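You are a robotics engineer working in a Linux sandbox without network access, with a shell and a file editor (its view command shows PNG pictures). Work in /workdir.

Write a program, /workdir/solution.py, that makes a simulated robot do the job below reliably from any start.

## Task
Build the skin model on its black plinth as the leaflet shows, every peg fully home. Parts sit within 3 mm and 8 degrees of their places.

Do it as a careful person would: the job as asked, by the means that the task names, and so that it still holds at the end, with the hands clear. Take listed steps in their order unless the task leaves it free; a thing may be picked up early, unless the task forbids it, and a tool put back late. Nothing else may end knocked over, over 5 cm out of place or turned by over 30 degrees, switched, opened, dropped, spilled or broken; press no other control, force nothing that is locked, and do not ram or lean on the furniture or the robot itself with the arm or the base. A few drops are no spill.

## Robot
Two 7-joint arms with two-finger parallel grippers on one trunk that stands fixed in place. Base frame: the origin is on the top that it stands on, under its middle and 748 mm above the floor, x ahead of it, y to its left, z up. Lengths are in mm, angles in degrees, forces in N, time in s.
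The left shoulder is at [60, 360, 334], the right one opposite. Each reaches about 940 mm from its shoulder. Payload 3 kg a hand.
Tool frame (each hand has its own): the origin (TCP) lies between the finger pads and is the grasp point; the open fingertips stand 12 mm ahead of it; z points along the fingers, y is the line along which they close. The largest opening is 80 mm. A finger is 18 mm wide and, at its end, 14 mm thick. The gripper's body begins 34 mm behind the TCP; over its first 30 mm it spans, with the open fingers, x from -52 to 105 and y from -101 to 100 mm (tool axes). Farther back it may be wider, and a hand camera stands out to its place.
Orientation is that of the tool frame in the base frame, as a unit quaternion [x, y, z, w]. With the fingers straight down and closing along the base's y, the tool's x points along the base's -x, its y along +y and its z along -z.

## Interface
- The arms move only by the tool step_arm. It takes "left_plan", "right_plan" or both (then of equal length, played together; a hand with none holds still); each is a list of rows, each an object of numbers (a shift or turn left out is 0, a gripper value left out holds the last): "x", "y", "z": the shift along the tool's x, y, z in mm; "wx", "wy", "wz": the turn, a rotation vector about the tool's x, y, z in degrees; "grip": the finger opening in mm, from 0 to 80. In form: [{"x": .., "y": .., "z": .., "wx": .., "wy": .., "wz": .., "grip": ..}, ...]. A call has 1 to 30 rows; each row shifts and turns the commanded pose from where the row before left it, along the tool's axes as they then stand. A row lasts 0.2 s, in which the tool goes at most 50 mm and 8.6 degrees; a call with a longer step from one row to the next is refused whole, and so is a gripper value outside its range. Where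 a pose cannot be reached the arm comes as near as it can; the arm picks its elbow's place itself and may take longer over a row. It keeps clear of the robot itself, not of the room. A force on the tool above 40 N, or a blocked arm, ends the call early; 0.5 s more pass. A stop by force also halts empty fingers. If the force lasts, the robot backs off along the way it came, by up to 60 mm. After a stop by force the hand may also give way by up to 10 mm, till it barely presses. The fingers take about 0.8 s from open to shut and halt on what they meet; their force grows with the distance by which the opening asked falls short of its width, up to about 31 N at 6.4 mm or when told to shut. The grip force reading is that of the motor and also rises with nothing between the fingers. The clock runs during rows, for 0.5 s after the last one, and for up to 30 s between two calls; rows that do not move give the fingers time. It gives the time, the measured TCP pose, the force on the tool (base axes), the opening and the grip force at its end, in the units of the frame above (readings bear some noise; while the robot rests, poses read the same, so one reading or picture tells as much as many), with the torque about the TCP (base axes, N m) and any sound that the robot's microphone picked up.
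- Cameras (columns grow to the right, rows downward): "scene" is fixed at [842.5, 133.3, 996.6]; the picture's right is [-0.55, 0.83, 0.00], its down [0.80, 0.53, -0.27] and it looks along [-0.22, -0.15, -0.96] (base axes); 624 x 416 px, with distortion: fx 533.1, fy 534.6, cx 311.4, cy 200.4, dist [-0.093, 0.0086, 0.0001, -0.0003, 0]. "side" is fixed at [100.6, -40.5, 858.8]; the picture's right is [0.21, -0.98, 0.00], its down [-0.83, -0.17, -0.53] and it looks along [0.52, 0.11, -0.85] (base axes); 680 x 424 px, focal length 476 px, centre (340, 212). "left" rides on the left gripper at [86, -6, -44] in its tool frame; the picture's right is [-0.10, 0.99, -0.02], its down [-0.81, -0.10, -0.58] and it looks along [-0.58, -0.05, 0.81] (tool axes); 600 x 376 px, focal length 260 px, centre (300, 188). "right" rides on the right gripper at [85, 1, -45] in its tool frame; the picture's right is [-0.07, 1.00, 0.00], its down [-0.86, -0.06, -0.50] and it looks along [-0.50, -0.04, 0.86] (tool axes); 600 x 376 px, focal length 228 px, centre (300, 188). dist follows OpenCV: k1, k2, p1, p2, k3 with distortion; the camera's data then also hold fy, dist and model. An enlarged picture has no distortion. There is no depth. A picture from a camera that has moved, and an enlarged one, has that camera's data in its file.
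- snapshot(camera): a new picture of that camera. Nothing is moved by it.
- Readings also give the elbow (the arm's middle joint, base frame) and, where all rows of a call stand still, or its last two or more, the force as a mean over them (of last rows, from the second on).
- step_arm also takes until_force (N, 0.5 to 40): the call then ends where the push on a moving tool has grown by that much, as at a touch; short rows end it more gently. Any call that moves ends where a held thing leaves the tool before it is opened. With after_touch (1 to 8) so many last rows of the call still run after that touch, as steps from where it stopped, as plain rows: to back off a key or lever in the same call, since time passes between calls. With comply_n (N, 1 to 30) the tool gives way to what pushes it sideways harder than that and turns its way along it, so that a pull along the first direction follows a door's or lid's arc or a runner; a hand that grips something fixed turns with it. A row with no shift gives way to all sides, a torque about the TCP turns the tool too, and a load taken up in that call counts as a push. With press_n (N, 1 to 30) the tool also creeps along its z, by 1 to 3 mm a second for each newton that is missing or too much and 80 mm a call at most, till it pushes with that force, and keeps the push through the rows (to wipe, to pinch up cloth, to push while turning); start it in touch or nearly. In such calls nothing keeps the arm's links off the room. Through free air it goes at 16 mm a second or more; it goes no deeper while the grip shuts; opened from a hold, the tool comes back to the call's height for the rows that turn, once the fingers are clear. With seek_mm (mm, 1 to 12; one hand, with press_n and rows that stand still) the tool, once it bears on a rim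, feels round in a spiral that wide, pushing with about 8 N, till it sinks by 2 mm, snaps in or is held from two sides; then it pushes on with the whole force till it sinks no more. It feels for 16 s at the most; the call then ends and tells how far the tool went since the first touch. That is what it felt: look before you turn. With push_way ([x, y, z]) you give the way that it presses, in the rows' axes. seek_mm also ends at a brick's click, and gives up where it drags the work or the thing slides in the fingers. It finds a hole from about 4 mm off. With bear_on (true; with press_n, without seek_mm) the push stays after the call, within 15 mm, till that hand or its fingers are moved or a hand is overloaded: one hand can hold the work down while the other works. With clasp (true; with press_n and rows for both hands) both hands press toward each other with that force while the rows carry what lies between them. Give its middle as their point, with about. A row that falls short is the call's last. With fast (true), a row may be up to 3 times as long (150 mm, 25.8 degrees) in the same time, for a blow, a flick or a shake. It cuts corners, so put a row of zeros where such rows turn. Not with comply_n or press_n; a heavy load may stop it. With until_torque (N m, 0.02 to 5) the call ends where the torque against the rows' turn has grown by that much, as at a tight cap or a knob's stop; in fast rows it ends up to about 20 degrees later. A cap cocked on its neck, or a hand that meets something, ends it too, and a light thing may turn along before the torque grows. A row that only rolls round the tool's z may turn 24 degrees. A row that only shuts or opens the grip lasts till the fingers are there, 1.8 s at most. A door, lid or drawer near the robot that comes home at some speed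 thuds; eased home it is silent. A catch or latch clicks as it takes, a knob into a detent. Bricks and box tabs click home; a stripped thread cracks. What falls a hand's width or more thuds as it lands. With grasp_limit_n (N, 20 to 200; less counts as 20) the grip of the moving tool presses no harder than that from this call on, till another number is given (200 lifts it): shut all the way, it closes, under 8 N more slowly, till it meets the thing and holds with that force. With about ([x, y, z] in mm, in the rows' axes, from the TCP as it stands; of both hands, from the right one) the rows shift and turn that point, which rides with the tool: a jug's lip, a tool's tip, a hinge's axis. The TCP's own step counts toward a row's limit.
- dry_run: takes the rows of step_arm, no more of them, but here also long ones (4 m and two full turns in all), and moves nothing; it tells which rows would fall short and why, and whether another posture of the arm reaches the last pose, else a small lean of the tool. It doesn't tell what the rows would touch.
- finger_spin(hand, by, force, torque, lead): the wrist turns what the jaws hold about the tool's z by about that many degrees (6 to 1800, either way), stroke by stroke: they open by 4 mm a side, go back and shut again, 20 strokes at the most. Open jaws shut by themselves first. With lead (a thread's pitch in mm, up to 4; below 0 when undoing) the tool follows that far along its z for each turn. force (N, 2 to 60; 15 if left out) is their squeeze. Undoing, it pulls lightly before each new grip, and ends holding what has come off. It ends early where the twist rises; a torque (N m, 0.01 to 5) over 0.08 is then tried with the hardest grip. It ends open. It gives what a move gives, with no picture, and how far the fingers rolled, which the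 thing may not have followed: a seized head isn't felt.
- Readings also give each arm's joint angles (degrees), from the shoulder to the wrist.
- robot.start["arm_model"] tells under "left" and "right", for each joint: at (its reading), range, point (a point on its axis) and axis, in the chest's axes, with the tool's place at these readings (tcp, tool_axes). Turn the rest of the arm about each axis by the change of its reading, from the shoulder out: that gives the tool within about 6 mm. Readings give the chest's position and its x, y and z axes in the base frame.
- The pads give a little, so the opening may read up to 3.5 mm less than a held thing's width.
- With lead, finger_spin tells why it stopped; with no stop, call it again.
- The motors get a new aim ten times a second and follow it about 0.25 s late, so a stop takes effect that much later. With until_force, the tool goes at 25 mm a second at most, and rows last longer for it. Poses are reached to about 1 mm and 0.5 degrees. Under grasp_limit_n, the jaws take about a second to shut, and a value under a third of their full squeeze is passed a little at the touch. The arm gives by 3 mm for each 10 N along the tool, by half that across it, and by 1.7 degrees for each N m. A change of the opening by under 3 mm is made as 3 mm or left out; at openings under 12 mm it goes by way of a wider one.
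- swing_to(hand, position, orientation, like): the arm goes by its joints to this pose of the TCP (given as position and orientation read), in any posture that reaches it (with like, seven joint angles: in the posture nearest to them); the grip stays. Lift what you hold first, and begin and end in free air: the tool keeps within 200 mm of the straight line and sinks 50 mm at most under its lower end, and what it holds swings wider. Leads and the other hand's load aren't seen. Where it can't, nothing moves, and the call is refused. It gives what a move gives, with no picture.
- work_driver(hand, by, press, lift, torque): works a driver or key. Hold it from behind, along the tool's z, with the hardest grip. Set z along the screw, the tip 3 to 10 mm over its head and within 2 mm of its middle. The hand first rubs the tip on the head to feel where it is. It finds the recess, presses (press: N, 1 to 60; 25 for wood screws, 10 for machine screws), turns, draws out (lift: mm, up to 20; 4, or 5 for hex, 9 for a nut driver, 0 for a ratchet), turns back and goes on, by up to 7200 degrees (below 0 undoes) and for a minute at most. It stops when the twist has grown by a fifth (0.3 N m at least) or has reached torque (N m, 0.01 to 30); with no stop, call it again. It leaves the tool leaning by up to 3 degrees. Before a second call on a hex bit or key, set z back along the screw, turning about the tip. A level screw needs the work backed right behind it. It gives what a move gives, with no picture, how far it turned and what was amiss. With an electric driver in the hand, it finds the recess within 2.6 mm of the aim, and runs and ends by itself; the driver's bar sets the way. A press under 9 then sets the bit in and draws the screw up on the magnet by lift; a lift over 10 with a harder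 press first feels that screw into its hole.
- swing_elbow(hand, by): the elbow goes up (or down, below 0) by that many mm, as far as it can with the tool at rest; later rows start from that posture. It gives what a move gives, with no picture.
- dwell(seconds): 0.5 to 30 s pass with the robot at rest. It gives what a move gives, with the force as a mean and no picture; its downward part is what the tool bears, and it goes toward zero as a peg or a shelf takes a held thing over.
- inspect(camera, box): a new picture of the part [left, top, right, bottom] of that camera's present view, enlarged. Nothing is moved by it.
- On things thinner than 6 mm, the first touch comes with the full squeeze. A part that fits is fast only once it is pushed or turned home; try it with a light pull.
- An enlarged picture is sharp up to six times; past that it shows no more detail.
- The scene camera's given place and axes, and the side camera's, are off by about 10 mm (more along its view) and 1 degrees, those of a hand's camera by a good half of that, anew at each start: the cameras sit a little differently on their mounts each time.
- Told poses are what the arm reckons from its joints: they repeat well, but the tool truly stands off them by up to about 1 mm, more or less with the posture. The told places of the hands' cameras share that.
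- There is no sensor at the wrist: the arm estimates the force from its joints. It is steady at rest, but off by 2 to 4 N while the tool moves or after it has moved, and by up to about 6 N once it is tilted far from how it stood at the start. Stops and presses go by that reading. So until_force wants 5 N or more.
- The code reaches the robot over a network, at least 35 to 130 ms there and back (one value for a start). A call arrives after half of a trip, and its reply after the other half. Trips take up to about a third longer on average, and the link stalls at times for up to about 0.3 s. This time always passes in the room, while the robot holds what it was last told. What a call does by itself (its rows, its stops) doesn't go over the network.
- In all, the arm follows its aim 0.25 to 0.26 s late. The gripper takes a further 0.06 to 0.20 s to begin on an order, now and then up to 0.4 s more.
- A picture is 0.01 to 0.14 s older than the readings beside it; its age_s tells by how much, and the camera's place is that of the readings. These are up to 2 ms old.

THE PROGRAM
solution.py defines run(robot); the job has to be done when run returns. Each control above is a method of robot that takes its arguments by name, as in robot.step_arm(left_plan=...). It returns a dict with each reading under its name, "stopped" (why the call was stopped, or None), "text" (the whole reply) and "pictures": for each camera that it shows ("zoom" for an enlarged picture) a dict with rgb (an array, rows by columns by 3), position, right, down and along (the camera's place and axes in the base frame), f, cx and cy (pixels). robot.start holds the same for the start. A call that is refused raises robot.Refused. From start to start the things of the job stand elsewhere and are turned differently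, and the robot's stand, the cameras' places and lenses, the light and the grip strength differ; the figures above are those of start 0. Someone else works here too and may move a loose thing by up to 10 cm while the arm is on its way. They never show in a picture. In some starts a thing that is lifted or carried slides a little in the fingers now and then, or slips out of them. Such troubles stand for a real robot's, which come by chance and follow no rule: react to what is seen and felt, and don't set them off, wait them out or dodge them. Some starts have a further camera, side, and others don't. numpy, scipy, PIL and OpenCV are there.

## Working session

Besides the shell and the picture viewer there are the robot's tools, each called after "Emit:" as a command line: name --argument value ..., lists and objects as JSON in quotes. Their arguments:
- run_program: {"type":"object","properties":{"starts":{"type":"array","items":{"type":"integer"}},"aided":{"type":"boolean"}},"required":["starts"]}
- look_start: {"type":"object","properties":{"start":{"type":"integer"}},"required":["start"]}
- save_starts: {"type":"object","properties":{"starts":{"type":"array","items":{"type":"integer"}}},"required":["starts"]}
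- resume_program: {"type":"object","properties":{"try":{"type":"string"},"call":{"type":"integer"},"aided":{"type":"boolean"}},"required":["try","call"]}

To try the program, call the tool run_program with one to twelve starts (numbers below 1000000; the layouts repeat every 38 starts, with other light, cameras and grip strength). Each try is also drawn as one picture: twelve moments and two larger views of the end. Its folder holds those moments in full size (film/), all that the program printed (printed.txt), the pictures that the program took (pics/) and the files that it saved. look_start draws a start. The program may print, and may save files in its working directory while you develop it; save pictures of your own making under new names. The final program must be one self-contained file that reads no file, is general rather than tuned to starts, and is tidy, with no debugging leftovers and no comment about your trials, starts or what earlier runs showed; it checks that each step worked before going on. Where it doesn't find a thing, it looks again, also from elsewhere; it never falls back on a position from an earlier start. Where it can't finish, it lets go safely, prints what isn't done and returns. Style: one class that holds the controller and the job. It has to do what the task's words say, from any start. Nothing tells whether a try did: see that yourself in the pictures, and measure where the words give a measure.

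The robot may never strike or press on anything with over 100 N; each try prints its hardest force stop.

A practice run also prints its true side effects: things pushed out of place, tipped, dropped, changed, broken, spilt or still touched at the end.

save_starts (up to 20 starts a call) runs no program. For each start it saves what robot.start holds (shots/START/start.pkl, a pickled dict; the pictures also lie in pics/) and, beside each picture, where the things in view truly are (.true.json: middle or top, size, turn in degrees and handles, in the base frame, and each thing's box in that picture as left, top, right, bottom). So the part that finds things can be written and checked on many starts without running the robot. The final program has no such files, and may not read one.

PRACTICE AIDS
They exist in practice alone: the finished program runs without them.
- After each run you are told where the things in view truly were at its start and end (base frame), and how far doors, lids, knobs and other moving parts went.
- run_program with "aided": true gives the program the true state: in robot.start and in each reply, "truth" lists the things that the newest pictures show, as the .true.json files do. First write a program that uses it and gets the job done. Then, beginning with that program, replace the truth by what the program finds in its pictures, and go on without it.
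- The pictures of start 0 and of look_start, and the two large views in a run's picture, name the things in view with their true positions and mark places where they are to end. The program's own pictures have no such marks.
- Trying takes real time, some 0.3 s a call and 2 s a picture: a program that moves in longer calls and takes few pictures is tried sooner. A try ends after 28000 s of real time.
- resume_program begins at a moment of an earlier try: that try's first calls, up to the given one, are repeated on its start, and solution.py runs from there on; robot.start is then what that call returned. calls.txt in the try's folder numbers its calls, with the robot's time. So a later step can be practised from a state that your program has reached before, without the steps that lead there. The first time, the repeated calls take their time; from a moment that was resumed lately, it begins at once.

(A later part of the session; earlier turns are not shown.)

```bash
cd /workdir; cat src/40_class.py src/60_moving.py
```

```text
# ---------------------------------------------------------------- the job

SWING_HEIGHT = 250      # over the table, for the lowest point of a hand that swings
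CARRY_ROOM = {name: 20 if name in LAYERS else 14 for name in PARTS}     # kept between a load and all else
HANDOVER_ROOM = 70      # from which a hand reaches for what the other holds
PITCHES = (0, 12, -12, 25, -25, 45, -45, -52, -60, 62, 70, -75, 78, 90, -90)
SLIDING = (7, 7, 0.05, 0.01, 0.01, 2)   # the uncertainty (mm, degrees) of a thing that can only slide
ROUNDS = 25             # of looking over the table and building on
TRIES = 2               # with one and the same hold on a part
PARKING = {hand: frame((400, 540 * SIDE[hand], 330)) @ fingers_down(0) for hand in HANDS}
# The left camera's places when it surveys the table, with the hand's yaw and pitch; the right mirrors them.
SURVEY = [((430, 380, 320), 0, 18), ((570, 400, 300), 10, 40), ((520, 570, 330), -90, -5), ((710, 380, 320), -150, 8),
          ((720, 130, 320), -170, 10), ((540, 150, 340), -90, 25), ((360, 130, 350), 0, -20), ((520, 60, 320), 45, 5)]


class Setback(Exception):
    """A step did not go as planned."""


class SkinModelBuilder:
    def __init__(self, robot):
        self.robot = robot
        self.state = dict(robot.start)
        self.rng = np.random.default_rng(0)
        chest = frame(self.state['chest position'], np.array(self.state['chest axes']).T)
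        self.arms = {hand: read_arm(robot.start['arm_model'][hand], chest) for hand in HANDS}
        self.parked = {hand: gripper(PARKING[hand], 80) + limb(arm, postures(arm, [PARKING[hand]])[0])
                       for hand, arm in self.arms.items()}
        self.cameras, self.cast = {}, {}    # enlarged pictures have a colour cast of their own
        for hand in HANDS:
            plain = robot.snapshot(camera=hand)['pictures'][hand]
            self.cameras[hand] = read_camera(plain)
            (left, top), (right, bottom) = (self.cameras[hand].size * [[1], [7]] // 8).tolist()
            enlarged = robot.inspect(camera=hand, box=[left, top, right, bottom])['pictures']['zoom']
            self.cast[hand] = np.mean(enlarged['rgb'], (0, 1)) / np.mean(plain['rgb'][top:bottom, left:right], (0, 1))
        self.mounts = {hand: inverse(self.tool(hand)) @ self.cameras[hand].pose for hand in HANDS}
        self.mount_error = {hand: np.eye(4) for hand in HANDS}
        self.white = {hand: np.full(3, 140.0) for hand in HANDS}
        self.scale, self.shapes = 1.0, dict(SHAPES, leaflet=LEAFLET, table=TABLE)
        self.poses = {}
        self.first_survey = Record(views=[], poses={})
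        self.table = self.bare = None       # which grid cells lie on the table, and which hold nothing unknown
        self.failures = []                  # the hands' stations in steps that went wrong
        self.leeway = 0                     # how much of the gripper's margins is given up for lack of room
        self.load = None                    # the part being held, with its pose to the tool and to the camera

    def tool(self, hand):
        return frame(self.state[hand + '_position'], Rotation.from_quat(self.state[hand + '_orientation']).as_matrix())

    def gap(self, hand):
        return self.state[hand + '_finger_gap']

    def joints(self, hand):
        return np.array(self.state[hand + '_joint angles'], float)

    def body(self, hand):
        return gripper(self.tool(hand), self.gap(hand)) + limb(self.arms[hand], self.joints(hand))[FOREARM]

    def thing(self, name):
        return [(self.shapes[name], self.poses[name])]

    def things(self, *but):
        return [(self.shapes[name], pose) for name, pose in self.poses.items() if name not in but]

    def without(self, name):
        return {other: pose for other, pose in self.poses.items() if other != name}

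    def middle(self, name):
        return apply(self.poses[name], self.shapes[name].middle)

    def table_height(self):
        return self.poses['table'][2, 3]

    def inland(self):
        """For each grid cell, how far it lies from the table's edge."""
        top = ndimage.binary_fill_holes(ndimage.binary_closing(self.bare, iterations=7))
        return ndimage.distance_transform_edt(top) * CELL

    def open_ground(self, name):
        """For each grid cell, how much room the other things would leave round a part there."""
        heights = np.maximum(skyline(self.things(name), 0), skyline(self.thing('leaflet'), 60))
        return ndimage.distance_transform_edt(heights < self.table_height() + 10) * CELL

    def seat(self, name):
        part = PARTS[name]
        return Record(host=part.host, pose=frame(np.multiply(part.seat, self.scale)), entry=part.entry * self.scale)

    def holder_seats(self, name):
        return [Record(host='holders', pose=frame(np.multiply((x, y, 2), self.scale)), entry=(z - 2) * self.scale)
                for x, y, z in PARTS[name].spares[::-1]]

    def open_seats(self, name):
        return [seat for seat in [self.seat(name), *self.holder_seats(name)] if self.is_built(seat.host)]

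    def is_seated(self, name, seat, slack=0):
        offset = inverse(self.poses[seat.host] @ seat.pose) @ self.poses[name]
        corners = self.shapes[name].corners
        sole = apply(offset, corners[corners[:, 2] < 0.1])
        straight = PARTS[name].round or min(separation(twin, offset)[1] for twin in PARTS[name].twins) < 6
        home = sole[:, 2].max() < 1 + seat.entry / 10 + slack
        return straight and home and offset[2, 2] > 0.993 and np.hypot(*offset[:2, 3]) < 4.5

    def is_built(self, name):
        """Whether a part is home in the model; true as well for all that is no part."""
        if name not in PARTS:
            return True
        return name in self.poses and self.is_built(PARTS[name].host) and self.is_seated(name, self.seat(name))

    def unbuilt(self):
        return [name for name in PARTS if not self.is_built(name)]

    # ------------------------------------------------------------ moving

    def command(self, control, **arguments):
        """Runs one control and keeps its readings; tells whether it ran to its end."""
        try:
            reply = control(**arguments)
        except self.robot.Refused as refusal:
            raise Setback(f'a move was refused: {refusal}') from refusal
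        self.state.update(reply)
        if self.load:
            name, hand = self.load.name, self.load.hand
            self.poses[name] = self.tool(hand) @ self.load.pose
            if self.gap(hand) < 1.5 or 'left the tool' in (reply['stopped'] or ''):
                self.load = None
                del self.poses[name]
                raise Setback(f'the {PARTS[name].title} slipped out of the fingers')
        return not reply['stopped']

    def play(self, hand, rows, **options):
        return all(self.command(self.robot.step_arm, **{hand + '_plan': rows[i:i + 30]}, **options)
                   for i in range(0, len(rows), 30))

    def set_grip(self, hand, opening):
        if abs(self.gap(hand) - opening) > 2:
            self.play(hand, [{'grip': float(min(opening, 80))}])

    def rows(self, hand, poses):
        poses = [self.tool(hand), *poses]
        steps = [inverse(a) @ b for a, b in zip(poses, poses[1:])]
        steps = [np.r_[step[:3, 3], np.degrees(rotation_between(UPRIGHT, step))].tolist() for step in steps]
        return [dict(zip(('x', 'y', 'z', 'wx', 'wy', 'wz'), step)) for step in steps]

    def move(self, hand, *targets, pace=40, **options):
        """Moves the tool in straight lines through the targets; tells whether nothing stopped it."""
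        poses = [pose for a, b in zip([self.tool(hand), *targets], targets) for pose in between(a, b, pace)]
        return self.play(hand, self.rows(hand, poses), **options)

    def go(self, hand, *targets, **options):
        """A move that has to arrive."""
        if not self.move(hand, *targets, **options):
            raise Setback(f'the {hand} hand met something on its way')
        distance, angle = separation(self.tool(hand), targets[-1])
        if distance > 12 or angle > 5:
            raise Setback(f'the {hand} hand fell short of its aim')

    def settle(self, hand, target):
        """Closes in on a pose near by until it is met exactly."""
        self.go(hand, target, until_force=12)
        for _ in range(5):
            distance, angle = separation(self.tool(hand), raised(target, 0.7 * (self.tool(hand) - target)[2, 3]))
            if distance < 0.4 and angle < 0.25:
                break
            tool = self.tool(hand)
            error = np.r_[(target - tool)[:3, 3], rotation_between(tool, target)]
            self.move(hand, nudged(tool, 0.65 * error, tool[:3, 3]))

    def overhead(self, tool, height=SWING_HEIGHT):
        """The pose lifted until all of the gripper is that high over the table."""
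        floor = self.table_height() if 'table' in self.poses else 0
        return raised(tool, max(0, floor + height - height_range(gripper(tool, 80))[0]))

    def rise(self, hand):
        """Takes a hand straight up as far as it goes, and then aside if the other arm is in its way."""
        target = self.overhead(self.tool(hand))
        if target[2, 3] > self.tool(hand)[2, 3] + 15:
            self.move(hand, raised(self.tool(hand), 5), raised(self.tool(hand), 15), target)
        if target[2, 3] > self.tool(hand)[2, 3] + 15:
            away = unit((self.tool(hand) - self.tool(OTHER[hand]))[:3, 3] * (1, 1, 0))
            self.move(hand, frame(50 * away) @ target, until_force=10)
        if target[2, 3] > self.tool(hand)[2, 3] + 15 and clearance(self.body(hand), self.things(), 60) < 60:
            raise Setback(f'the {hand} hand does not come clear')

    def swing(self, hand, tool, joints=None):
        """Takes an empty hand, high over everything, to above this pose."""
        self.rise(hand)
        tool, arm = self.overhead(tool), self.arms[hand]
        if max(separation(self.tool(hand), tool)) > 3:
            like = postures(arm, [tool]) if joints is None else reach(arm, [tool], [joints])
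            if not self.command(self.robot.swing_to, hand=hand, position=tool[:3, 3].tolist(), like=like[0][0].tolist(),
                                orientation=Rotation.from_matrix(tool[:3, :3]).as_quat().tolist()):
                raise Setback(f'the {hand} arm was stopped in a swing')

    def park(self, hand):
        self.swing(hand, PARKING[hand])
        self.set_grip(hand, 80)

    def lower(self, hand, target):
        """Goes straight down: briskly over all things, then feeling its way."""
        top = self.overhead(target, 150)
        if target[2, 3] + 5 < top[2, 3] < self.tool(hand)[2, 3]:
            self.go(hand, top, pace=30)
        self.go(hand, target, until_force=10)

    def routes(self, target):
        """Ways for the loaded hand to the target, just clear over all things.  The first bend so as to
        keep the load low, over open ground and away from the table's edge."""
        hand, name = self.load.hand, self.load.name
        inland, room = self.inland(), self.open_ground(name)
        ground = np.maximum(skyline(self.things(name), CARRY_ROOM[name]), self.table_height() + 26)
        bodies = gripper(UPRIGHT, self.gap(hand)) + [(self.shapes[name], self.load.pose)]
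        skin = np.vstack([apply(pose, shape.skin) for shape, pose in bodies])

        def bent(line, bend):
            poses, bows = line.copy(), np.arange(1, len(bend) + 1)
            poses[:, :2, 3] += np.sin(np.outer(np.linspace(0, np.pi, len(line)), bows)) / bows @ bend
            points = skin @ np.swapaxes(poses[:, :3, :3], 1, 2) + poses[:, None, :3, 3]
            heights = poses[:, 2, 3] + (look_up(ground, points) - points[..., 2]).max(1)
            heights[[0, -1]] = np.maximum(heights, line[:, 2, 3])[[0, -1]]
            heights = np.minimum(np.maximum.accumulate(heights), np.maximum.accumulate(heights[::-1])[::-1])
            poses[:, 2, 3] = ndimage.maximum_filter1d(heights, 3)
            places = (np.array([line[0], *poses, target]) @ self.load.pose @ frame(self.shapes[name].middle))[:, :3, 3]
            risk = 0.12 + np.exp(-look_up(inland, places) / (1.5 * np.maximum(places[:, 2] - self.table_height(), 1)))
            risk += 0.15 * np.exp(-look_up(room, places) / 30)
            lengths = np.linalg.norm(np.diff(places, axis=0), axis=1)
            return Record(cost=lengths @ (risk[1:] + risk[:-1]), bend=bend, poses=poses)

        for long_way in (False, True):
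            line = np.array([self.tool(hand)] + between(self.tool(hand), target, 16, long_way))
            plain = [bent(line, np.array([(x, 0), (0, 0), (0, 0)])) for x in (0, 60, -60, 120)]
            best = min(plain, key=lambda route: route.cost)
            for size in np.linspace(70, 5, 250):
                other = bent(line, best.bend + self.rng.normal(size=(3, 2)) * size)
                best = min(best, other, key=lambda route: route.cost)
            yield from (route.poses for route in [best, *plain])

    def can_follow(self, hand, route):
        """Whether an arm can go along a route and leave upward from its end."""
        arm, way_out = self.arms[hand], between(route[-1], self.overhead(route[-1]), 40)
        for joints, margin in follow(arm, self.joints(hand), [*route, *way_out]):
            if margin < 0.3 or clearance(limb(arm, joints)[WRIST], self.things(), 0) < 0:
                return False
        rows = self.rows(hand, route[::-1 - len(route) // 30][::-1])
        return 'would fall short' not in self.robot.dry_run(**{hand + '_plan': rows})['text']

    def carry(self, target):
        """Lifts the load and takes it, clear over all that is on the way, to the tool's target."""
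        hand = self.load.hand
        route = next((route for route in self.routes(target) if self.can_follow(hand, route)), None)
        if route is None:
            raise Setback(f'there is no way to carry the {PARTS[self.load.name].title}')
        self.go(hand, raised(self.tool(hand), min(15, route[0][2, 3] - self.tool(hand)[2, 3])), until_force=12)
        self.go(hand, *route)
        if route[-1][2, 3] > target[2, 3] + 1:
            self.go(hand, target, until_force=10)
```

```bash
cd /workdir; cat src/80_job.py
```

```text
    # ------------------------------------------------------------ the steps of the job

    def look_round(self, hand, scatter):
        """Takes pictures of the table from all round, each from up to `scatter` mm beside a set place."""
        views = []
        for place, yaw, pitch in SURVEY:
            tools = [frame((place + shift * (1, 1, 0.5)) * (1, SIDE[hand], 1))
                     @ fingers_down(yaw * SIDE[hand] + shift[2] / 2, pitch) @ frame(-self.mounts[hand][:3, 3])
                     for shift in self.rng.uniform(-scatter, scatter, (12, 3))]
            for tool, joints, margin in zip(tools, *postures(self.arms[hand], list(map(self.overhead, tools)))):
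                if margin > 5 and self.elbow_room(hand, joints, self.things()) > 15:
                    self.swing(hand, tool, joints)
                    views.append(self.look(hand))
                    break
        self.park(hand)
        return views

    def survey(self):
        """Looks over the whole table, each time from other places, and locates every part."""
        first = 'leaflet' not in self.poses
        if first:
            self.poses, self.mount_error = {}, {hand: np.eye(4) for hand in HANDS}
        views = [view for hand in HANDS for view in self.look_round(hand, 20 if first else 45)]
        if first:
            self.find_board(views)
            self.find_leaflet(views)
        else:
            self.follow_board(views)
        self.map_table(views)
        self.forget_moved_parts(views)
        self.find_parts(views)
        self.bare |= self.table & (skyline(self.things('table', 'board'), 22) > self.table_height())
        if first:
            self.calibrate(views, [name for name in self.poses if name in SHAPES], (1.5, 1))
            self.first_survey = Record(views=views, poses=dict(self.poses))

    def forget_moved_parts(self, views):
        """Forgets the parts that don't show where they were, unless a part that is built on them does."""
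        gone = {name for name in PARTS if name in self.poses and not self.is_still_there(views, name)}
        for name in reversed(PARTS):
            if name not in gone and self.is_built(name):
                gone.discard(PARTS[name].host)
        for name in gone:
            del self.poses[name]

    def find_parts(self, views):
        """Seeks each part that isn't known.  One shows better once those that hide it are known, or in another tint."""
        doubtful = [name for name in SEARCH_ORDER if name not in self.poses]
        for tint in TINTS:
            for view in views if doubtful else ():
                develop(view, self.white[view.hand] * tint)
            doubtful = [name for name in doubtful if self.detect(views, name) < 0.55]

    def is_still_there(self, views, name):
        """Whether the views show a part where it is thought to be; a loose part's pose is refined."""
        pose, built = self.poses[name], self.is_built(name)
        self.fit(views, {name: (2, 2)}, (3, 2, 1))
        shift = np.linalg.norm(self.middle(name) - apply(pose, self.shapes[name].middle))
        credibility = self.credibility(views, name)
        if built:
            self.poses[name] = pose
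            return credibility > 0.25 and shift < 4.5
        return credibility > 0.6 and shift < 3 and not self.has_slid(views, name)

    def check_surroundings(self, hand):
        """Makes sure that no loose part near the hand has been moved."""
        views = [self.look(hand)]
        for name in set(self.unbuilt()) & set(self.poses):
            near = np.linalg.norm(self.middle(name)[:2] - self.tool(hand)[:2, 3]) < 130 + self.shapes[name].radius
            seen = self.evidence(views, name)
            if near and seen.count > 60 and seen.edges < 0.35 and seen.colour < 0.15:
                raise Setback(f'the {PARTS[name].title} is no longer where it was')

    def bounds(self, name, margin):
        shape = self.shapes[name]
        return apply(self.poses[name], box(*zip(shape.low - margin, shape.high + margin)))

    def locate_closely(self, hand, name, views):
        """Adds a close picture to the views and refines from them where a loose part lies, if it is in sight."""
        views.append(self.look(hand, self.bounds(name, 10)))
        if self.evidence(views[-1:], name).count < 55:
            return
        self.fit(views, {name: ((3, 3, 0.7, 1.5, 1.5, 3), frame(self.middle(name)))}, (4, 3, 2, 1))
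        if self.credibility(views[-1:], name, 0.65) < 0.35 or self.has_slid(views[-1:], name):
            del self.poses[name]
            raise Setback(f'the {PARTS[name].title} is no longer where it was')

    def check_at_fingers(self, hand, name):
        """Makes sure that a part still lies where the fingers are about to meet it."""
        seen = self.evidence([self.look(hand, self.bounds(name, 10))], name)
        if seen.count > 15 and seen.edges + seen.colour / 4 < 0.42:
            raise Setback(f'the {PARTS[name].title} does not lie at the fingers')

    def pick(self, plan):
        name, hand, views = plan.name, plan.pick.hand, []
        self.poses[name], grip = plan.pose, inverse(plan.pose) @ plan.pick.tool
        self.park(OTHER[hand])
        self.swing(hand, plan.pick.tool, plan.pick.joints)
        self.locate_closely(hand, name, views)
        self.check_surroundings(hand)
        self.set_grip(hand, plan.pick.opening)
        hover = height_range(self.thing(name))[1] - self.table_height() + 20
        self.lower(hand, self.overhead(self.poses[name] @ grip, hover))
        self.locate_closely(hand, name, views)
        tool = self.poses[name] @ grip
        self.settle(hand, self.overhead(tool, hover - 10))
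        last_steps = between(raised(tool, 4), raised(tool, -7 * plan.way.shallow), 1.5)
        if not self.move(hand, raised(tool, 4), *last_steps, until_force=7):
            if self.tool(hand)[2, 3] > tool[2, 3] + 3:
                raise Setback(f'the fingers met something beside the {PARTS[name].title}')
            self.move(hand, raised(self.tool(hand), 1))
        self.check_at_fingers(hand, name)
        self.grasp(hand, name, plan.way, self.poses[name])

    def grasp(self, hand, name, way, origin):
        """Shuts the fingers on a part; `origin` is where it is to be put if the step is given up."""
        self.set_grip(hand, 0)
        if not max(way.width - way.slack - 4.5, 2) < self.gap(hand) < way.width + 3:
            self.set_grip(hand, way.width + 12)
            raise Setback(f'the fingers did not close on the {PARTS[name].title}')
        self.load = Record(name=name, hand=hand, origin=origin, pose=inverse(self.tool(hand)) @ self.poses[name],
                           in_view=inverse(self.camera_at(hand, self.tool(hand)).pose) @ self.poses[name])

    def hand_over(self, plan):
        """Passes the load to the other hand."""
        name, giver, taker, way = plan.name, plan.pick.hand, plan.place.hand, plan.handover.way
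        stand, back = plan.handover.stands[taker], frame((0, 0, -HANDOVER_ROOM))
        self.carry(plan.handover.stands[giver].tool)
        self.set_grip(taker, way.width + 24)
        self.swing(taker, stand.tool @ back, stand.joints)
        self.lower(taker, stand.tool @ back)
        self.measure(name, plan.seat, self.bounds(name, 10))
        tool = self.poses[name] @ way.grip
        try:
            self.go(taker, tool @ back, tool, until_force=8)
            self.grasp(taker, name, way, self.poses[plan.seat.host] @ plan.seat.pose)
        finally:
            free = OTHER[self.load.hand] if self.load else taker
            self.set_grip(free, 80)
            self.go(free, self.tool(free) @ back, pace=10)
        self.park(giver)

    def watch(self, seat, unlike):
        """Brings the free hand to where it sees the load meet its seat, across the view that a hand
        has now; tells whether there is such a place."""
        name, hand, eye = self.load.name, OTHER[self.load.hand], self.camera_at(unlike, self.tool(unlike)).pose[:3, 3]
        vantages = self.vantages(hand, self.joint_bounds(name, seat), (name, seat.host), eye)
        for tool, joints in itertools.islice(vantages, 4):
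            try:
                self.swing(hand, tool, joints)
                self.lower(hand, tool)
                return True
            except Setback:
                if not self.load:
                    raise
        return False

    def joint_bounds(self, name, seat):
        """Corners of the space in which a part meets its seat."""
        shape, goal = self.shapes[name], self.poses[seat.host] @ seat.pose
        top = (inverse(goal) @ self.poses[name])[2, 3] + min(shape.high[2], 60)
        return apply(goal, box(*zip(shape.low[:2] - 15, shape.high[:2] + 15), (-12, max(top, seat.entry + 20))))

    def measure(self, name, seat, points, earlier=()):
        """Measures with both cameras, and any earlier views, how a part, held or not, stands to its host."""
        latest = {hand: self.look(hand, points) for hand in HANDS}
        views, built = [*earlier, *latest.values()], [part for part in PARTS if part != name and self.is_built(part)]
        steady = ['plinth', 'holders', *(part for part in built if part in LAYERS)]
        loose = {'follicle': ((0.3, 0.3, 0.3, 2, 2, 0.01), self.poses['follicle'])} if seat.host == 'follicle' else {}
        model = {'plinth': (np.multiply(SLIDING, 0.3), self.poses['plinth'])} if built else {}      # pushes shift it
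        self.fit(views, dict(loose, **model), (5, 3, 2), steady, built, shake=1.2)
        if self.load:
            self.poses[name] = latest[self.load.hand].pose @ self.load.in_view
        axes = self.tool(self.load.hand) if self.load else self.poses[name]
        spread = (4, 0.6, 4, 0.7, 7, 0.7) if self.load else (1, 1, 2, 2, 2, 1)
        expected, options = self.poses[name], []
        for slide in (0, 7, 14, 21) if self.load else (0,):     # a load may have slid down in the fingers
            self.poses[name] = raised(expected, -slide)
            for span in (12, 5) if self.load else (5,):
                self.snap(views, name, spread, axes, span)
            options.append((self.credibility(views, name, 0.65) - slide / 200, self.poses[name]))
            if options[-1][0] > 0.7:
                break
        self.poses[name] = max(options, key=lambda option: option[0])[1]
        self.fit(views, dict(loose, **{name: (spread, axes)}), (2, 1.2, 0.8), steady, shake=0.6)
        if self.credibility(views, name, 0.65) < 0.35:
            raise Setback(f'the {PARTS[name].title} does not show where it should be')
        if seat.host == PARTS[name].host:
            seen = self.evidence(views, seat.host)
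            if seen.count > 60 and seen.edges < 0.27:
                raise Setback('the model is no longer where it was')
        if self.load:
            self.load.pose = inverse(axes) @ self.poses[name]
            self.load.in_view = inverse(latest[self.load.hand].pose) @ self.poses[name]

    def tool_over(self, seat, height, behind=0):
        """The tool's pose that has the load in line with its seat, this high over it."""
        goal = self.poses[seat.host] @ frame((0, behind, height)) @ seat.pose
        return goal @ inverse(self.load.pose)

    def tool_level(self, seat, height):
        """The tool's pose, straight over or under its present one, that has the load this high over its seat."""
        tool = self.tool(self.load.hand)
        return raised(tool, self.tool_over(seat, height)[2, 3] - tool[2, 3])

    def feel_for_seat(self, seat):
        """Lowers the load.  If it comes to bear on the seat's rim, tries a little to each side, then feels round."""
        hand, sides = self.load.hand, [frame(0.8 * turn('z', angle)[:3, 0]) for angle in (0, 144, 288, 72, 216)]
        for shift in UPRIGHT, *sides, UPRIGHT:
            self.move(hand, self.tool_level(seat, seat.entry + 3))
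            self.settle(hand, shift @ self.tool_over(seat, seat.entry + 2.5))
            if self.move(hand, self.tool_level(seat, seat.entry - 5), pace=2, until_force=7):
                return
        self.play(hand, [{'z': 0}] * 5, press_n=8, seek_mm=4, push_way=(-self.tool(hand)[2, :3]).tolist())

    def insert(self, plan):
        """Carries the load to its seat and pushes it home."""
        name, hand, seat = plan.name, plan.place.hand, plan.seat
        self.carry(self.tool_over(seat, seat.entry + CARRY_ROOM[name] + 4, 36 * (name in LAYERS[1:])))
        if not self.watch(seat, unlike=hand):
            raise Setback('the free hand finds no view of the work')
        for again, force in enumerate((10, 16, 24)):
            self.measure(name, seat, self.joint_bounds(name, seat))
            self.go(hand, self.tool_over(seat, seat.entry + 12), self.tool_over(seat, seat.entry + 6), until_force=10)
            views = [self.look(OTHER[hand], self.joint_bounds(name, seat))] if again else []
            if again:
                self.watch(seat, unlike=OTHER[hand])
            self.measure(name, seat, self.joint_bounds(name, seat), views)
            if again:
                self.feel_for_seat(seat)
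            else:
                self.settle(hand, self.tool_over(seat, seat.entry + 2.5))
            self.move(hand, self.tool_level(seat, -force), pace=2, until_force=force)
            self.measure(name, seat, np.vstack([self.joint_bounds(name, seat), self.bounds(name, 0)]))
            if self.is_seated(name, seat):
                return
            self.go(hand, self.tool_level(seat, seat.entry + 14), pace=6)
        raise Setback(f'the {PARTS[name].title} does not go home')

    def set_down(self, tool):
        """Carries the load to over this pose of the tool and lowers it until it rests."""
        self.carry(raised(tool, CARRY_ROOM[self.load.name]))
        self.move(self.load.hand, raised(tool, -8), pace=2, until_force=7)

    def release(self, opening):
        hand, self.load = self.load.hand, None
        self.set_grip(hand, opening)

    def transfer(self, plan):
        """Takes a part to its seat, lets go and checks that it stays there."""
        name, hand, seat = plan.name, plan.place.hand, plan.seat
        self.failures += [plan.pick, plan.place]
        self.pick(plan)
        if plan.handover:
            self.hand_over(plan)
        if seat.entry:
            self.insert(plan)
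        else:
            self.set_down(plan.place.tool)
        self.release(plan.place.opening)
        clear = self.overhead(self.tool(hand), height_range(self.thing(name))[1] - self.table_height() + 20)
        self.go(hand, clear, pace=10)
        if seat.entry:
            self.measure(name, seat, np.vstack([self.joint_bounds(name, seat), self.bounds(name, 0)]))
            if not self.is_seated(name, seat, 2):
                raise Setback(f'the {PARTS[name].title} did not stay home')
            goal = self.poses[seat.host] @ seat.pose        # the pegs fix this more exactly than the pictures do
            self.poses[name] = frame(goal[:3, 3], self.poses[name][:3, :3]) if PARTS[name].round else goal
            self.park(OTHER[hand])
        else:
            self.locate_closely(hand, name, [])
        del self.failures[-2:]

    def push(self, plan):
        """Sets the shut fingers down behind a part and pushes it along."""
        name, hand, tool = plan.name, plan.start.hand, plan.start.tool
        self.failures.append(plan.start)
        self.park(OTHER[hand])
        self.swing(hand, tool, plan.start.joints)
        self.check_surroundings(hand)
        self.set_grip(hand, 0)
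        self.lower(hand, raised(tool, 25))
        self.settle(hand, raised(tool, 22))
        self.check_at_fingers(hand, name)
        del self.poses[name]
        self.go(hand, raised(tool, 4), until_force=7)
        self.move(hand, raised(tool, -1.5), pace=1.5, until_force=7)
        start = raised(self.tool(hand), 1.3)
        self.move(hand, start)
        self.move(hand, frame((plan.end - tool)[:3, 3]) @ start, pace=4, until_force=8)
        self.move(hand, frame(3 * unit((tool - plan.end)[:3, 3])) @ self.tool(hand))
        self.park(hand)

    def set_aside(self, name):
        """Takes a step toward getting a part out of the way, or into reach; tells whether there is one."""
        plan = next(filter(None, self.ways_out(name)), None)
        if plan and plan.seat:
            self.transfer(plan)
        elif plan:
            self.push(plan)
            self.survey()
        return bool(plan)

    def make_room(self):
        """Moves the parts that would hinder the rest of the job; tells whether none of them is left."""
        hemmed_in = set()
        for _ in PARTS:
            hindrance = next((name for name in self.rehearse(self.poses) if name not in hemmed_in), None)
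            if not hindrance:
                return not hemmed_in
            if not self.set_aside(hindrance):
                hemmed_in.add(hindrance)
        return False

    def assemble(self):
        """Builds in order all that is left, making room as early as that can be done."""
        roomy = self.make_room()
        while self.unbuilt():
            name = self.unbuilt()[0]
            if name not in self.poses:
                raise Setback(f'the {PARTS[name].title} is not to be seen')
            plan = self.plan(name, self.seat(name), self.poses, [])
            if not plan:
                self.failures.clear()
                self.leeway = min(self.leeway + 1, 3)
                raise Setback(f'there is no room to fit the {PARTS[name].title}')
            self.transfer(plan)
            self.leeway = 0
            roomy = roomy or self.make_room()

    def put_back(self):
        """Sets the load down where it came from or on another free place, else on whatever lies under it."""
        name, hand, origin = self.load.name, self.load.hand, self.load.origin
        with contextlib.suppress(Setback):
            self.park(OTHER[hand])
        spares = (self.poses['table'] @ seat.pose for seat in self.table_seats(name, origin))
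        for spot in itertools.islice(itertools.chain([origin], spares), 12):
            if not self.load:
                return
            tool = spot @ inverse(self.load.pose)
            stands = self.stations([tool], self.gap(hand), self.without(name), [])
            if spot is origin or any(stand.hand == hand for stand in stands):
                with contextlib.suppress(Setback):
                    return self.set_down(tool)
        if self.load:
            self.move(hand, raised(self.tool(hand), self.table_height() - self.middle(name)[2]), until_force=7)

    def let_go(self):
        """Puts back whatever is held and takes both hands away."""
        with contextlib.suppress(Setback):
            if self.load:
                self.put_back()
        self.load = None
        for hand in HANDS:
            if self.state[hand + '_finger_force'] > 3:
                self.set_grip(hand, self.gap(hand) + 12)
        for hand in HANDS[::-1]:
            with contextlib.suppress(Setback):      # one arm may have to wait for the other to leave
                self.park(hand)
        for hand in HANDS[::-1]:
            self.park(hand)

    def build(self):
        for _ in range(ROUNDS):
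            try:
                self.let_go()
                self.survey()
                if set(PARTS) - set(self.poses):
                    self.survey()
                if not self.unbuilt():
                    print('The skin model is built.')
                    return
                self.assemble()
            except Setback as setback:
                print(f'Looking again, as {setback}.')
        with contextlib.suppress(Setback):
            self.let_go()
        print('Not fitted:', ', '.join(PARTS[name].title for name in self.unbuilt()) or 'nothing')


def run(robot):
    SkinModelBuilder(robot).build()
```

```bash
cd /workdir; cat src/70_planning.py
```

```text
    # ------------------------------------------------------------ planning

    def crowding(self, tool, width, world, loose, spares):
        """Rates the room for the gripper, open and shut: a cost, the opening and the loose parts in its way."""
        world = {name: pose for name, pose in world.items()
                 if np.linalg.norm(apply(pose, self.shapes[name].middle) - tool[:3, 3])
                 < self.shapes[name].radius + 210}
        palm_room = {name: clearance([(PALM, tool)], [(self.shapes[name], pose)], 25) + self.leeway
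                     for name, pose in world.items()}
        options = []
        for spare in spares:
            opening = min(width + max(spare - 2 * self.leeway, spare / 2), 80)
            option = Record(tool=tool, opening=opening, cost=(16 - spare) / 12, in_way=set())
            sweep = [(0, opening), (0, width), (14, opening), (14, width)][:4 if tool[2, 2] > -0.9 else 2]
            fingers = [finger for lift, gap in sweep for finger in gripper(raised(tool, lift), gap)[1:]]
            for name, pose in world.items():
                finger_room = clearance(fingers, [(self.shapes[name], pose)], 8) + self.leeway * (name != 'table')
                if finger_room > 1.2 and palm_room[name] > 4:
                    option.cost += 2.5 * (1 / finger_room - 1 / 8) * (name not in ('table', 'board'))
                    option.cost += 16 * (1 / palm_room[name] - 1 / 25)
                else:
                    option.cost += 10 if name in loose else np.inf
                    option.in_way.add(name)
            options.append(option)
            if option.cost < 0.7:
                break
        return min(options, key=lambda option: option.cost)

    def elbow_room(self, hand, joints, things):
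        """How far an arm in this posture keeps from the things; 0 if it comes near the parked other arm."""
        beads = limb(self.arms[hand], joints)[WRIST]
        apart = clearance([(PALM, forward(self.arms[hand], joints)[0][0]), *beads], self.parked[OTHER[hand]], 50) >= 50
        return clearance(beads, things) * apart

    def stations(self, tools, width, world, loose, spares=(16, 8)):
        """Those of the tool poses that a hand can take up, each with its hand, posture and cost."""
        options = [self.crowding(tool, width, world, loose, spares) for tool in tools]
        options = [Record(**vars(option), index=i) for i, option in enumerate(options) if option.cost < np.inf]
        things, stations = [(self.shapes[name], pose) for name, pose in world.items()], []
        for hand in HANDS if options else ():
            arm = self.arms[hand]
            joints, margins = postures(arm, [option.tool for option in options])
            highs, high_margins = reach(arm, [self.overhead(option.tool) for option in options], joints, 12)
            for option, posture, high, margin in zip(options, joints, highs, np.minimum(margins, high_margins)):
                room = margin > 6 and min(self.elbow_room(hand, posture, things), self.elbow_room(hand, high, []))
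                if room > 7:
                    across = max(0, -SIDE[hand] * option.tool[1, 3])
                    failed = sum(past.hand == hand and max(separation(past.tool, option.tool)) < 28
                                 for past in self.failures)
                    cost = option.cost + max(0, 15 / margin - 0.6) + 30 / room - 1 + across / 300 + failed
                    stations.append(Record(**dict(vars(option), cost=cost), hand=hand, joints=posture, failed=failed))
        return stations

    def is_linked(self, station, tool):
        """Whether an arm gets from its station straight to this pose, turning either way round."""
        ways = (between(station.tool, tool, 40, long_way) for long_way in (False, True))
        return any(all(margin > 3 for _, margin in follow(self.arms[station.hand], station.joints, way))
                   for way in ways)

    def exact_grips(self, name, pose):
        """Ways to take a part by one of its holds."""
        part, lying = PARTS[name], abs(pose[2, 2]) < 0.8
        if part.round and lying:
            pose = pose @ turn('z', np.degrees(np.arctan2(pose[2, 1], pose[2, 0])))
        twins = [pose @ twin for twin in part.twins]
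        if name == 'oil':
            twins += [twin @ frame((0, 0, part.height * self.scale)) @ turn('x', 180) for twin in twins]
        for (roll, x, z, width), pitch in itertools.product(part.holds, PITCHES):
            grip = frame(np.multiply((x, 0, z), self.scale)) @ fingers_down(roll, pitch)
            level = [twin for twin in twins if abs((twin @ grip)[2, 1]) < (0.2 if part.round else 0.5)]
            level = [twin for twin in level if (twin @ grip)[2, 2] < -0.55]
            by_stud = z - 12 > part.height
            most = 1.5 if by_stud else 13 if lying else min(9, part.height - z + 7)
            for lift in [abs(pitch) / 10] if by_stud else (0, 3, 6, 9, 11, 13):
                if level and lift <= most:
                    tools = [raised(twin @ grip, lift) for twin in level]
                    cost = abs(x) / 15 + abs(pitch) / 18 + lift / 5 + (width != part.holds[0][3]) + 3 * by_stud
                    yield Record(cost=cost, width=width * self.scale, slack=0, twins=level, tools=tools,
                                 grip=inverse(level[0]) @ tools[0], shallow=by_stud or lying and lift > 7)

    def rough_grips(self, name, pose):
        """Ways to take a part from above, however it is rolled, if only to lay it down elsewhere."""
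        shape, size = self.shapes[name], self.shapes[name].size
        for share, sense, lift in itertools.product((0, -0.1, 0.1, -0.2, 0.2, -0.35, 0.35), (1, -1), (0, 3, 6)):
            along = sense * pose[:3, size.argmax()]
            across = unit(np.cross(along, (0, 0, 1)))
            tool = frame(apply(pose, shape.middle) + share * size.max() * along,
                         np.c_[along, across, np.cross(along, across)])
            section = (apply(pose, shape.skin) - tool[:3, 3]) @ tool[:3, :3]
            low, high = np.percentile(section[abs(section[:, 0]) < 9], (0, 100), axis=0)
            depth = min(high[2] - low[2] - 1.5, 20) - lift
            if abs(along[2]) < 0.7 and depth > 2 + lift and abs(share) * size.max() < 60:
                tool = tool @ frame((0, (low[1] + high[1]) / 2, low[2] + depth - 12))
                yield Record(cost=3 + 6 * abs(share) + lift / 3, width=high[1] - low[1], slack=20, twins=[pose],
                             tools=[tool], grip=inverse(squared(pose, shape.middle, tool[:3, 2])) @ tool,
                             shallow=depth < 7 and not lift)

    def grips(self, name, pose, rough):
        """Ways to hold a part that lies at this pose, the plainest first.  Each has a cost, the width between the
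        fingers and its `slack`, the tool's pose on the part, and the part's twin poses with the tool's for each."""
        ways = [*self.exact_grips(name, pose), *(self.rough_grips(name, pose) if rough else ())]
        ways = [way for way in ways if clearance([(PALM, way.tools[0])], [(self.shapes[name], pose)], 3) >= 3]
        return sorted(ways, key=lambda way: way.cost)

    def plan(self, name, seat, world, loose):
        """The best way to take a part from where it lies in this world to the seat, or None."""
        goals = [world[seat.host] @ seat.pose @ twin for twin in PARTS[name].twins]
        others = {other: pose for other, pose in world.items() if other != name}
        arriving = [(self.shapes[name], raised(goals[0], height)) for height in (0, 15, 30)]
        on_seat = {other for other in loose
                   if other in others and clearance(arriving, [(self.shapes[other], others[other])]) < 2}
        best = Record(cost=np.inf)
        for way in self.grips(name, world[name], rough=not seat.entry and world[name][2, 2] < 0.98):
            if way.cost + 0.8 > best.cost or name in LAYERS and seat.entry and way.cost > 4.5:
                break
            picks = [pick for pick in self.stations(way.tools, way.width, others, loose)
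                     if way.cost + pick.cost < best.cost and pick.failed < TRIES]
            if not picks:
                continue
            places = self.stations([goal @ way.grip for goal in goals], way.width, others, loose)
            pairs = [(way.cost + pick.cost + place.cost + abs(pick.joints - place.joints).max() / 250, pick, place)
                     for pick, place in itertools.product(picks, places) if pick.hand == place.hand]
            for cost, pick, place in sorted(pairs, key=lambda pair: pair[0])[:12]:
                if cost < best.cost and self.is_linked(pick, place.tool):
                    best = Record(cost=cost, name=name, pick=pick, place=place, way=way, handover=None,
                                  pose=way.twins[pick.index], in_way=pick.in_way | place.in_way | on_seat,
                                  seat=Record(**dict(vars(seat), pose=seat.pose @ PARTS[name].twins[place.index])))
        return best if best.cost < np.inf else None

    def rehearse(self, world, last=None):
        """Goes through the rest of the job in thought; yields each part that would have to be moved first."""
        world, loose, name = dict(world), self.unbuilt(), ''
        while loose and name != last:
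            name = loose.pop(0)
            seat = self.seat(name)
            if name in world:
                plan = self.plan(name, seat, world, loose)
                yield from sorted(plan.in_way) if plan else [name]
            world[name] = world[seat.host] @ seat.pose

    def table_seats(self, name, pose):
        """Free places on the table, well away from the plinth, for a part that lies as at this pose."""
        shape, board = self.shapes[name], self.poses['board']
        attitude = frame(rotation=squared(pose, shape.middle)[:3, :3]) @ frame(-shape.middle)
        low, high = np.percentile(apply(attitude, shape.corners), (0, 100), axis=0)
        sole = box(*(np.arange(a - 10, b + 11, 4) for a, b in zip(low[:2], high[:2])), (0,))
        others, inland, seats = self.things(name, 'board', 'table'), self.inland(), []
        free = self.bare & (inland > 15)
        samples = self.rng.uniform((300, -570, 0), (700, 570, 360), (int(250 * shape.radius), 3))
        for x, y, yaw in samples[look_up(free & (inland > 70) & (self.open_ground(name) > 10), samples)]:
            place = frame((x, y, self.table_height() - low[2])) @ turn('z', yaw)
            cells = ((apply(place, sole) - GRID_ORIGIN) / CELL).T[1::-1]
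            spots, edge = apply(inverse(board) @ place, sole)[:, :2], self.shapes['board'].high[:2]
            on_board = (abs(spots) < edge).all(1)
            level = on_board.all() == on_board.any()
            if level and spots[:, 1].min() > -edge[1] and ndimage.map_coordinates(free, cells, order=0).all():
                place = raised(place, -self.shapes['board'].low[2] * on_board[0]) @ attitude
                room = clearance([(shape, place)], others, 50)
                tall = clearance([(shape, place)], self.thing('plinth') + self.thing('leaflet'), 170)
                if room > 15 and tall > 40:
                    distance, angle = separation(pose, place)
                    distance += separation(self.poses['plinth'], place)[0]
                    seats.append((distance + angle * (name in LAYERS) - 4 * room - 4 * tall + 600 * (tall < 95), place))
        taken = [], []
        for _, place in sorted(seats, key=lambda option: option[0]):
            same_side = taken[int(place[1, 3] > 0)]
            if len(same_side) < 16 and all(max(separation(place, other)) > 30 for other in same_side):
                same_side.append(place)
                yield Record(host='table', pose=inverse(self.poses['table']) @ place, entry=0)

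    def spare_seats(self, name):
        """Places where a part can wait, the handiest first."""
        part, pose = PARTS[name], self.poses[name]
        yield from self.holder_seats(name)
        if not part.spares:
            yaw = np.degrees(np.arctan2(pose[1, 0], pose[0, 0]))
            yield from self.table_seats(name, frame(self.middle(name)) @ turn('z', yaw))
        if name not in LAYERS and abs(pose[2, 2]) < 0.7:
            yield from self.table_seats(name, pose)
        if name in LAYERS and name == self.unbuilt()[0]:
            yield self.seat(name)

    def meeting(self, name, ends):
        """Where both hands can hold a layer at once: each one's tool pose and posture, or None.
        `ends` are the ways and stations by which it is picked up and set down."""
        things, y = self.things(name), self.middle(name)[1]
        grips = {station.hand: way.grip for way, station in ends}
        bodies = [(PALM, grip @ frame((0, 0, back))) for grip in grips.values() for back in (0, -HANDOVER_ROOM)]
        bodies.append((self.shapes[name], UPRIGHT))
        options = []
        for side, yaw, roll in itertools.product((200, 80), range(0, 360, 30), (45, -45, 90, -90)):
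            place = frame((520, np.clip(y, -side, side), self.table_height() + 90)) @ turn('z', yaw) @ turn('x', roll)
            if all((place @ grip)[2, 2] < 0.05 for grip in grips.values()):
                while clearance([(shape, place @ pose) for shape, pose in bodies], things, 40) < 40:
                    place = raised(place, 15)
                stands, least = {}, 30
                for hand, grip in grips.items():
                    (joints,), (margin,) = postures(self.arms[hand], [place @ grip])
                    away = place @ grip @ frame((0, 0, -HANDOVER_ROOM))
                    least = min(least, margin, *reach(self.arms[hand], [away, self.overhead(away)], [joints] * 2)[1])
                    stands[hand] = Record(tool=place @ grip, joints=joints, limb=limb(self.arms[hand], joints)[WRIST])
                left, right = (stands[hand].limb for hand in HANDS)
                if least > 10 and clearance(left, right, 50) >= 50 and clearance(left + right, things, 20) >= 20:
                    options.append((place[2, 3] / 10 - least, stands))
        options = (stands for _, stands in sorted(options, key=lambda option: option[0]))
        return next((stands for stands in options
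                     if all(self.is_linked(end, stands[end.hand].tool) for _, end in ends)), None)

    def plan_handover(self, name, seat):
        """A way to set a fallen layer upright at the seat by passing it from hand to hand, or None."""
        others, loose = self.without(name), self.unbuilt()
        ends = []
        for pose, rough in (self.poses[name], True), (self.poses[seat.host] @ seat.pose, False):
            ways = [way for way in self.grips(name, pose, rough) if way.grip[0, 3] * np.sign(way.grip[0, 0]) > 25]
            ends.append([(way, stand) for way in ways for stand in self.stations(way.tools, way.width, others, loose)])
        pairs = sorted(itertools.product(*ends), key=lambda pair: sum(way.cost + stand.cost for way, stand in pair))
        pairs = (((way, pick), (second, place)) for (way, pick), (second, place) in pairs
                 if pick.hand != place.hand and pick.failed < TRIES
                 and clearance(gripper(way.grip, way.width), gripper(second.grip, 80), 35) >= 35)
        for (way, pick), (second, place) in itertools.islice(pairs, 12):
            stands = self.meeting(name, [(way, pick), (second, place)])
            if stands:
                return Record(cost=way.cost + pick.cost + place.cost, name=name, pick=pick, place=place, way=way,
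                              handover=Record(way=second, stands=stands), pose=self.poses[name],
                              in_way=pick.in_way | place.in_way, seat=seat)
        return None

    def plan_aside(self, name, avoid):
        """A way to move a part to where it hinders nothing, keeps off the bodies to avoid and can be
        taken when its turn comes, if only by way of a holder."""
        pose, loose, best = self.poses[name], self.unbuilt(), None
        fallen = name in LAYERS and pose[2, 2] < 0.7
        pick_costs = [way.cost + pick.cost for way in self.grips(name, pose, rough=pose[2, 2] < 0.98)
                      for pick in self.stations(way.tools, way.width, self.without(name), loose)]
        for seat in self.spare_seats(name) if pick_costs else ():
            world = dict(self.poses, **{name: self.poses[seat.host] @ seat.pose})
            if clearance([(self.shapes[name], world[name])], avoid) < 12:
                continue
            plan = self.plan_handover(name, seat) if fallen else self.plan(name, seat, self.poses, loose)
            if plan and (not best or (len(plan.in_way), plan.cost + 2) < (len(best.in_way), best.cost)):
                holders = [] if seat.entry or best and best.seat.entry else self.holder_seats(name)
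                by_holder = any(self.plan(name, holder, world, loose) for holder in holders)
                if by_holder or name not in self.rehearse(world, name):
                    best = plan
                    if plan.in_way <= plan.pick.in_way and plan.cost < max(plan.way.cost + 5, min(pick_costs) + 3):
                        break
        return best

    def shoves(self, name):
        """Ways to push a part over the table: a frame whose x is the line of the push, and the part's
        motion for each length of it.  Pushed off its middle, a part turns about its far end."""
        shape, middle = self.shapes[name], self.middle(name)
        half = self.poses[name][:3, shape.size.argmax()] * (1, 1, 0) * shape.size.max() / 2
        heading, lengths = np.degrees(np.arctan2(half[1], half[0])), (12, 24, 36, 50, 70, 95, 125, 160, 200)
        for angle in range(0, 360, 30) if name == 'oil' else (0, 8, -8, 90, -90, 180, 172, -172):
            line = frame(middle) @ turn('z', heading + angle)
            yield line, {length: frame(length * line[:3, 0]) for length in lengths if length < 3.5 * shape.radius}
        for angle, end, share in itertools.product((90, -90), (half, -half), (0.4, 0.7, 0.9)):
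            line, lever = frame(middle + share * end) @ turn('z', heading + angle), (1 + share) * end
            spin = np.r_[0, 0, 0, np.cross(lever, line[:3, 0])] / (lever @ lever + 1)
            yield line, {length: nudged(UPRIGHT, length * spin, middle - end)
                         for length in lengths if length ** 2 < 0.4 * lever @ lever}

    def pushers(self, name, line):
        """Stations, best first, at which the shut fingers stand just behind a part on the line of a push."""
        (bottom, top), tools, costs = height_range(self.thing(name)), [], []
        skin = apply(inverse(line) @ self.poses[name], self.shapes[name].skin)
        for share, side in itertools.product(np.linspace(0, 1, 5 if top > bottom + 9 else 1), (0, 5, -5)):
            tip = bottom + 1.8 + share * min(top - bottom - 5, 22) - line[2, 3]
            along, _, up = skin[(abs(skin[:, 1] - side) < 6) & (skin[:, 2] > tip)].T
            if not len(up) or up[along < along.min() + 2].max() < tip + (3.5 if share else 1.5):
                continue
            for yaw, pitch in itertools.product(range(0, 360, 45), (0, 25, -25)):
                tips = line @ frame((along.min() - 25, side, tip + abs(pitch) / 9))
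                tool = tips @ fingers_down(yaw, pitch) @ frame((0, 0, -12))
                for _ in range(3):
                    tool = frame(line[:3, 0] * (clearance(gripper(tool, 0)[1:], self.thing(name)) - 2.2)) @ tool
                tools.append(tool)
                costs.append(3 * share + abs(side) / (2 if yaw % 180 else 10) + yaw % 90 / 20 + abs(pitch) / 25)
        stands = self.stations(tools, 0, self.poses, [], spares=[0])
        for stand in stands:
            stand.cost += costs[stand.index]
        return sorted(stands, key=lambda stand: stand.cost)

    def can_slide(self, name):
        """Whether a part lies so that a push would not tip it."""
        return self.poses[name][2, 2] < 0.7 or not PARTS[name].spares

    def useful_shoves(self, name, loose, toll):
        """Lines along which a part can be pushed to where it can be taken, or at least has more room, each with
        its best few lengths.  The loose parts may lie in or close to its way, each at a toll."""
        shape, pose, others, inland = self.shapes[name], self.poses[name], self.without(name), self.inland()
        room, grips = self.open_ground(name), [way for way in self.rough_grips(name, pose) if way.cost < 4.3]
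        level = skyline(self.thing('board'), 0) < height_range(self.thing(name))[0] + 4
        cramped = (np.minimum(room, inland) < 60) | ~level
        prospect = np.minimum(room, 80) / 3 - ndimage.distance_transform_edt(cramped) * CELL / 4

        def ease(motion):
            takers = [self.stations([motion @ way.tools[0]], way.width, others, [], spares=[16])
                      for way in grips[::2] + grips[1:2]]
            return 25 * np.sqrt(sum(map(bool, takers))) + look_up(prospect, apply(motion, self.middle(name)))

        def nears(motion, things, within):
            before, after = (clearance([(shape, step @ raised(pose, 3))], things, within) for step in (UPRIGHT, motion))
            return after < before - 1

        at_rest = ease(UPRIGHT)
        for line, motions in self.shoves(name):
            shoves, sweep, in_way, most = [], [], set(), np.inf
            for length, motion in motions.items():
                sweep = [*sweep, (shape, motion @ pose)]
                in_way = in_way | {other for other in loose if nears(motion, self.thing(other), 22)}
                ahead = apply(motion, np.array([self.middle(part) for part in (name, *in_way)])) + 40 * line[:3, 0]
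                if length > most or nears(motion, self.things(name, *loose), 2) or look_up(inland, ahead).min() < 20:
                    break
                if not look_up(self.bare, apply(motion @ pose, shape.skin)).all():
                    most = min(most, length + 25)
                gain = ease(motion) - at_rest - length / 8 - toll * len(in_way)
                if gain > 1:
                    shoves.append(Record(gain=gain, length=length, sweep=sweep, in_way=in_way))
            if shoves:
                yield line, sorted(shoves, key=lambda shove: -shove.gain)[:3]

    def plan_push(self, name, loose=(), toll=0):
        """The best of these pushes that a hand can give, or None."""
        options = self.useful_shoves(name, loose, toll) if self.can_slide(name) else []
        best = Record(merit=-np.inf)
        for line, shoves in sorted(options, key=lambda option: -option[1][0].gain):
            starts = self.pushers(name, line)[:25] if shoves[0].gain - 12 > best.merit else []
            for start, shove in itertools.product(starts, shoves):
                merit = shove.gain - 5 * start.cost
                path = between(start.tool, frame(line[:3, 0] * (shove.length + 3)) @ start.tool, 10)
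                stands = self.stations(path, 0, self.without(name), [], spares=[0]) if merit > best.merit else []
                if sum(stand.hand == start.hand for stand in stands) == len(path):
                    best = Record(**vars(shove), merit=merit, name=name, seat=None, start=start, end=path[-1])
        return best if best.merit > -np.inf else None

    def first_step(self, plan, waiting=(), avoid=()):
        """The plan itself, or a step toward moving a part that lies in its way and isn't waiting for it; or None."""
        if not plan or not plan.in_way:
            return plan
        if plan.in_way & set(waiting):
            return None
        ends = (plan.pick, plan.place) if plan.seat else ()
        sweep = [body for end in ends for body in gripper(end.tool, end.opening)] or plan.sweep
        return self.plan_room(min(plan.in_way), [plan.name, *waiting], [*avoid, *sweep])

    def plan_room(self, name, waiting, avoid):
        """A step toward moving a part out of the way of those that are waiting, or None."""
        return self.first_step(self.plan_aside(name, avoid), waiting, avoid) or self.plan_push(name)

    def ways_out(self, name):
        """Steps toward getting a part out of the way or into reach, the gentlest first; None for each that fails."""
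        loose = [other for other in self.rng.permutation(self.unbuilt()).tolist() if other in self.without(name)]
        lying = list(filter(self.can_slide, loose))
        yield self.first_step(self.plan_aside(name, []))
        yield self.first_step(self.plan_push(name, lying, toll=15))
        surroundings = [(scaled(KNUCKLE, 1.8), frame(self.middle(name)))]
        for other in loose:
            if clearance(surroundings, self.thing(other)) < 0:
                yield self.plan_room(other, [name], surroundings)
        yield self.plan_push(name)
        yield self.plan_push(name, [other for other in lying if other not in LAYERS])       # light parts go along

    def vantages(self, hand, points, names, eye):
        """Poses and postures, best first, from which a free hand sees how the named things meet
        at these points, and from another side than the given eye."""
        arm, worker = self.arms[hand], self.body(OTHER[hand])
        target, size = points.mean(0), np.ptp(points, axis=0) / 2 + 1
        x, y, _ = eye - target

        def is_free(posture):
            own = gripper(forward(arm, posture)[0][0], 80) + limb(arm, posture)[FOREARM]
            return clearance(own, worker, 55) >= 55 and clearance(own, self.things(), 30) >= 30

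        tools, merits = [], []
        viewpoints = itertools.product(range(0, 360, 15), (20, 32, 46), (300, 380), (0, -15, -30))
        for bearing, elevation, distance, pitch in viewpoints:
            ray = (turn('z', bearing) @ turn('y', -elevation))[:3, 0]
            tools.append(frame(target + distance * ray) @ fingers_down(bearing + 180, pitch)
                         @ frame(-self.mounts[hand][:3, 3]))
            framed = project(self.camera_at(hand, tools[-1]), points)[2].mean()
            crosswise = abs(np.sin(np.radians(bearing) - np.arctan2(y, x)))
            merits.append(1.5 * crosswise + framed - elevation / 200 - distance / 1000)
        joints, margins = postures(arm, tools)
        merits, options = np.array(merits) + np.minimum(margins, 25) / 100, []
        for i in np.argsort(-merits):
            if margins[i] > 8 and len(options) < 30 and is_free(joints[i]):
                camera, shares = self.camera_at(hand, tools[i]), []
                for name in names:
                    camera.screens = []
                    edges = visible_edges(camera, self.shapes[name], self.poses[name], [])[0]
                    edges = edges[(abs(edges - target) < size).all(1)]
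                    camera.screens = gripper(tools[i], 80) + worker
                    shares.append(in_sight(camera, edges, self.things(name)).sum() / (len(edges) + 1))
                options.append((merits[i] + min(shares) + np.mean(shares), i))
        for _, i in sorted(options, reverse=True):
            high, margin = reach(arm, [self.overhead(tools[i])], [joints[i]])
            path = np.vstack([np.linspace(self.joints(hand), high[0], 10), np.linspace(high[0], joints[i], 4)])
            if margin[0] > 4 and all(map(is_free, path)):
                yield tools[i], joints[i]
```

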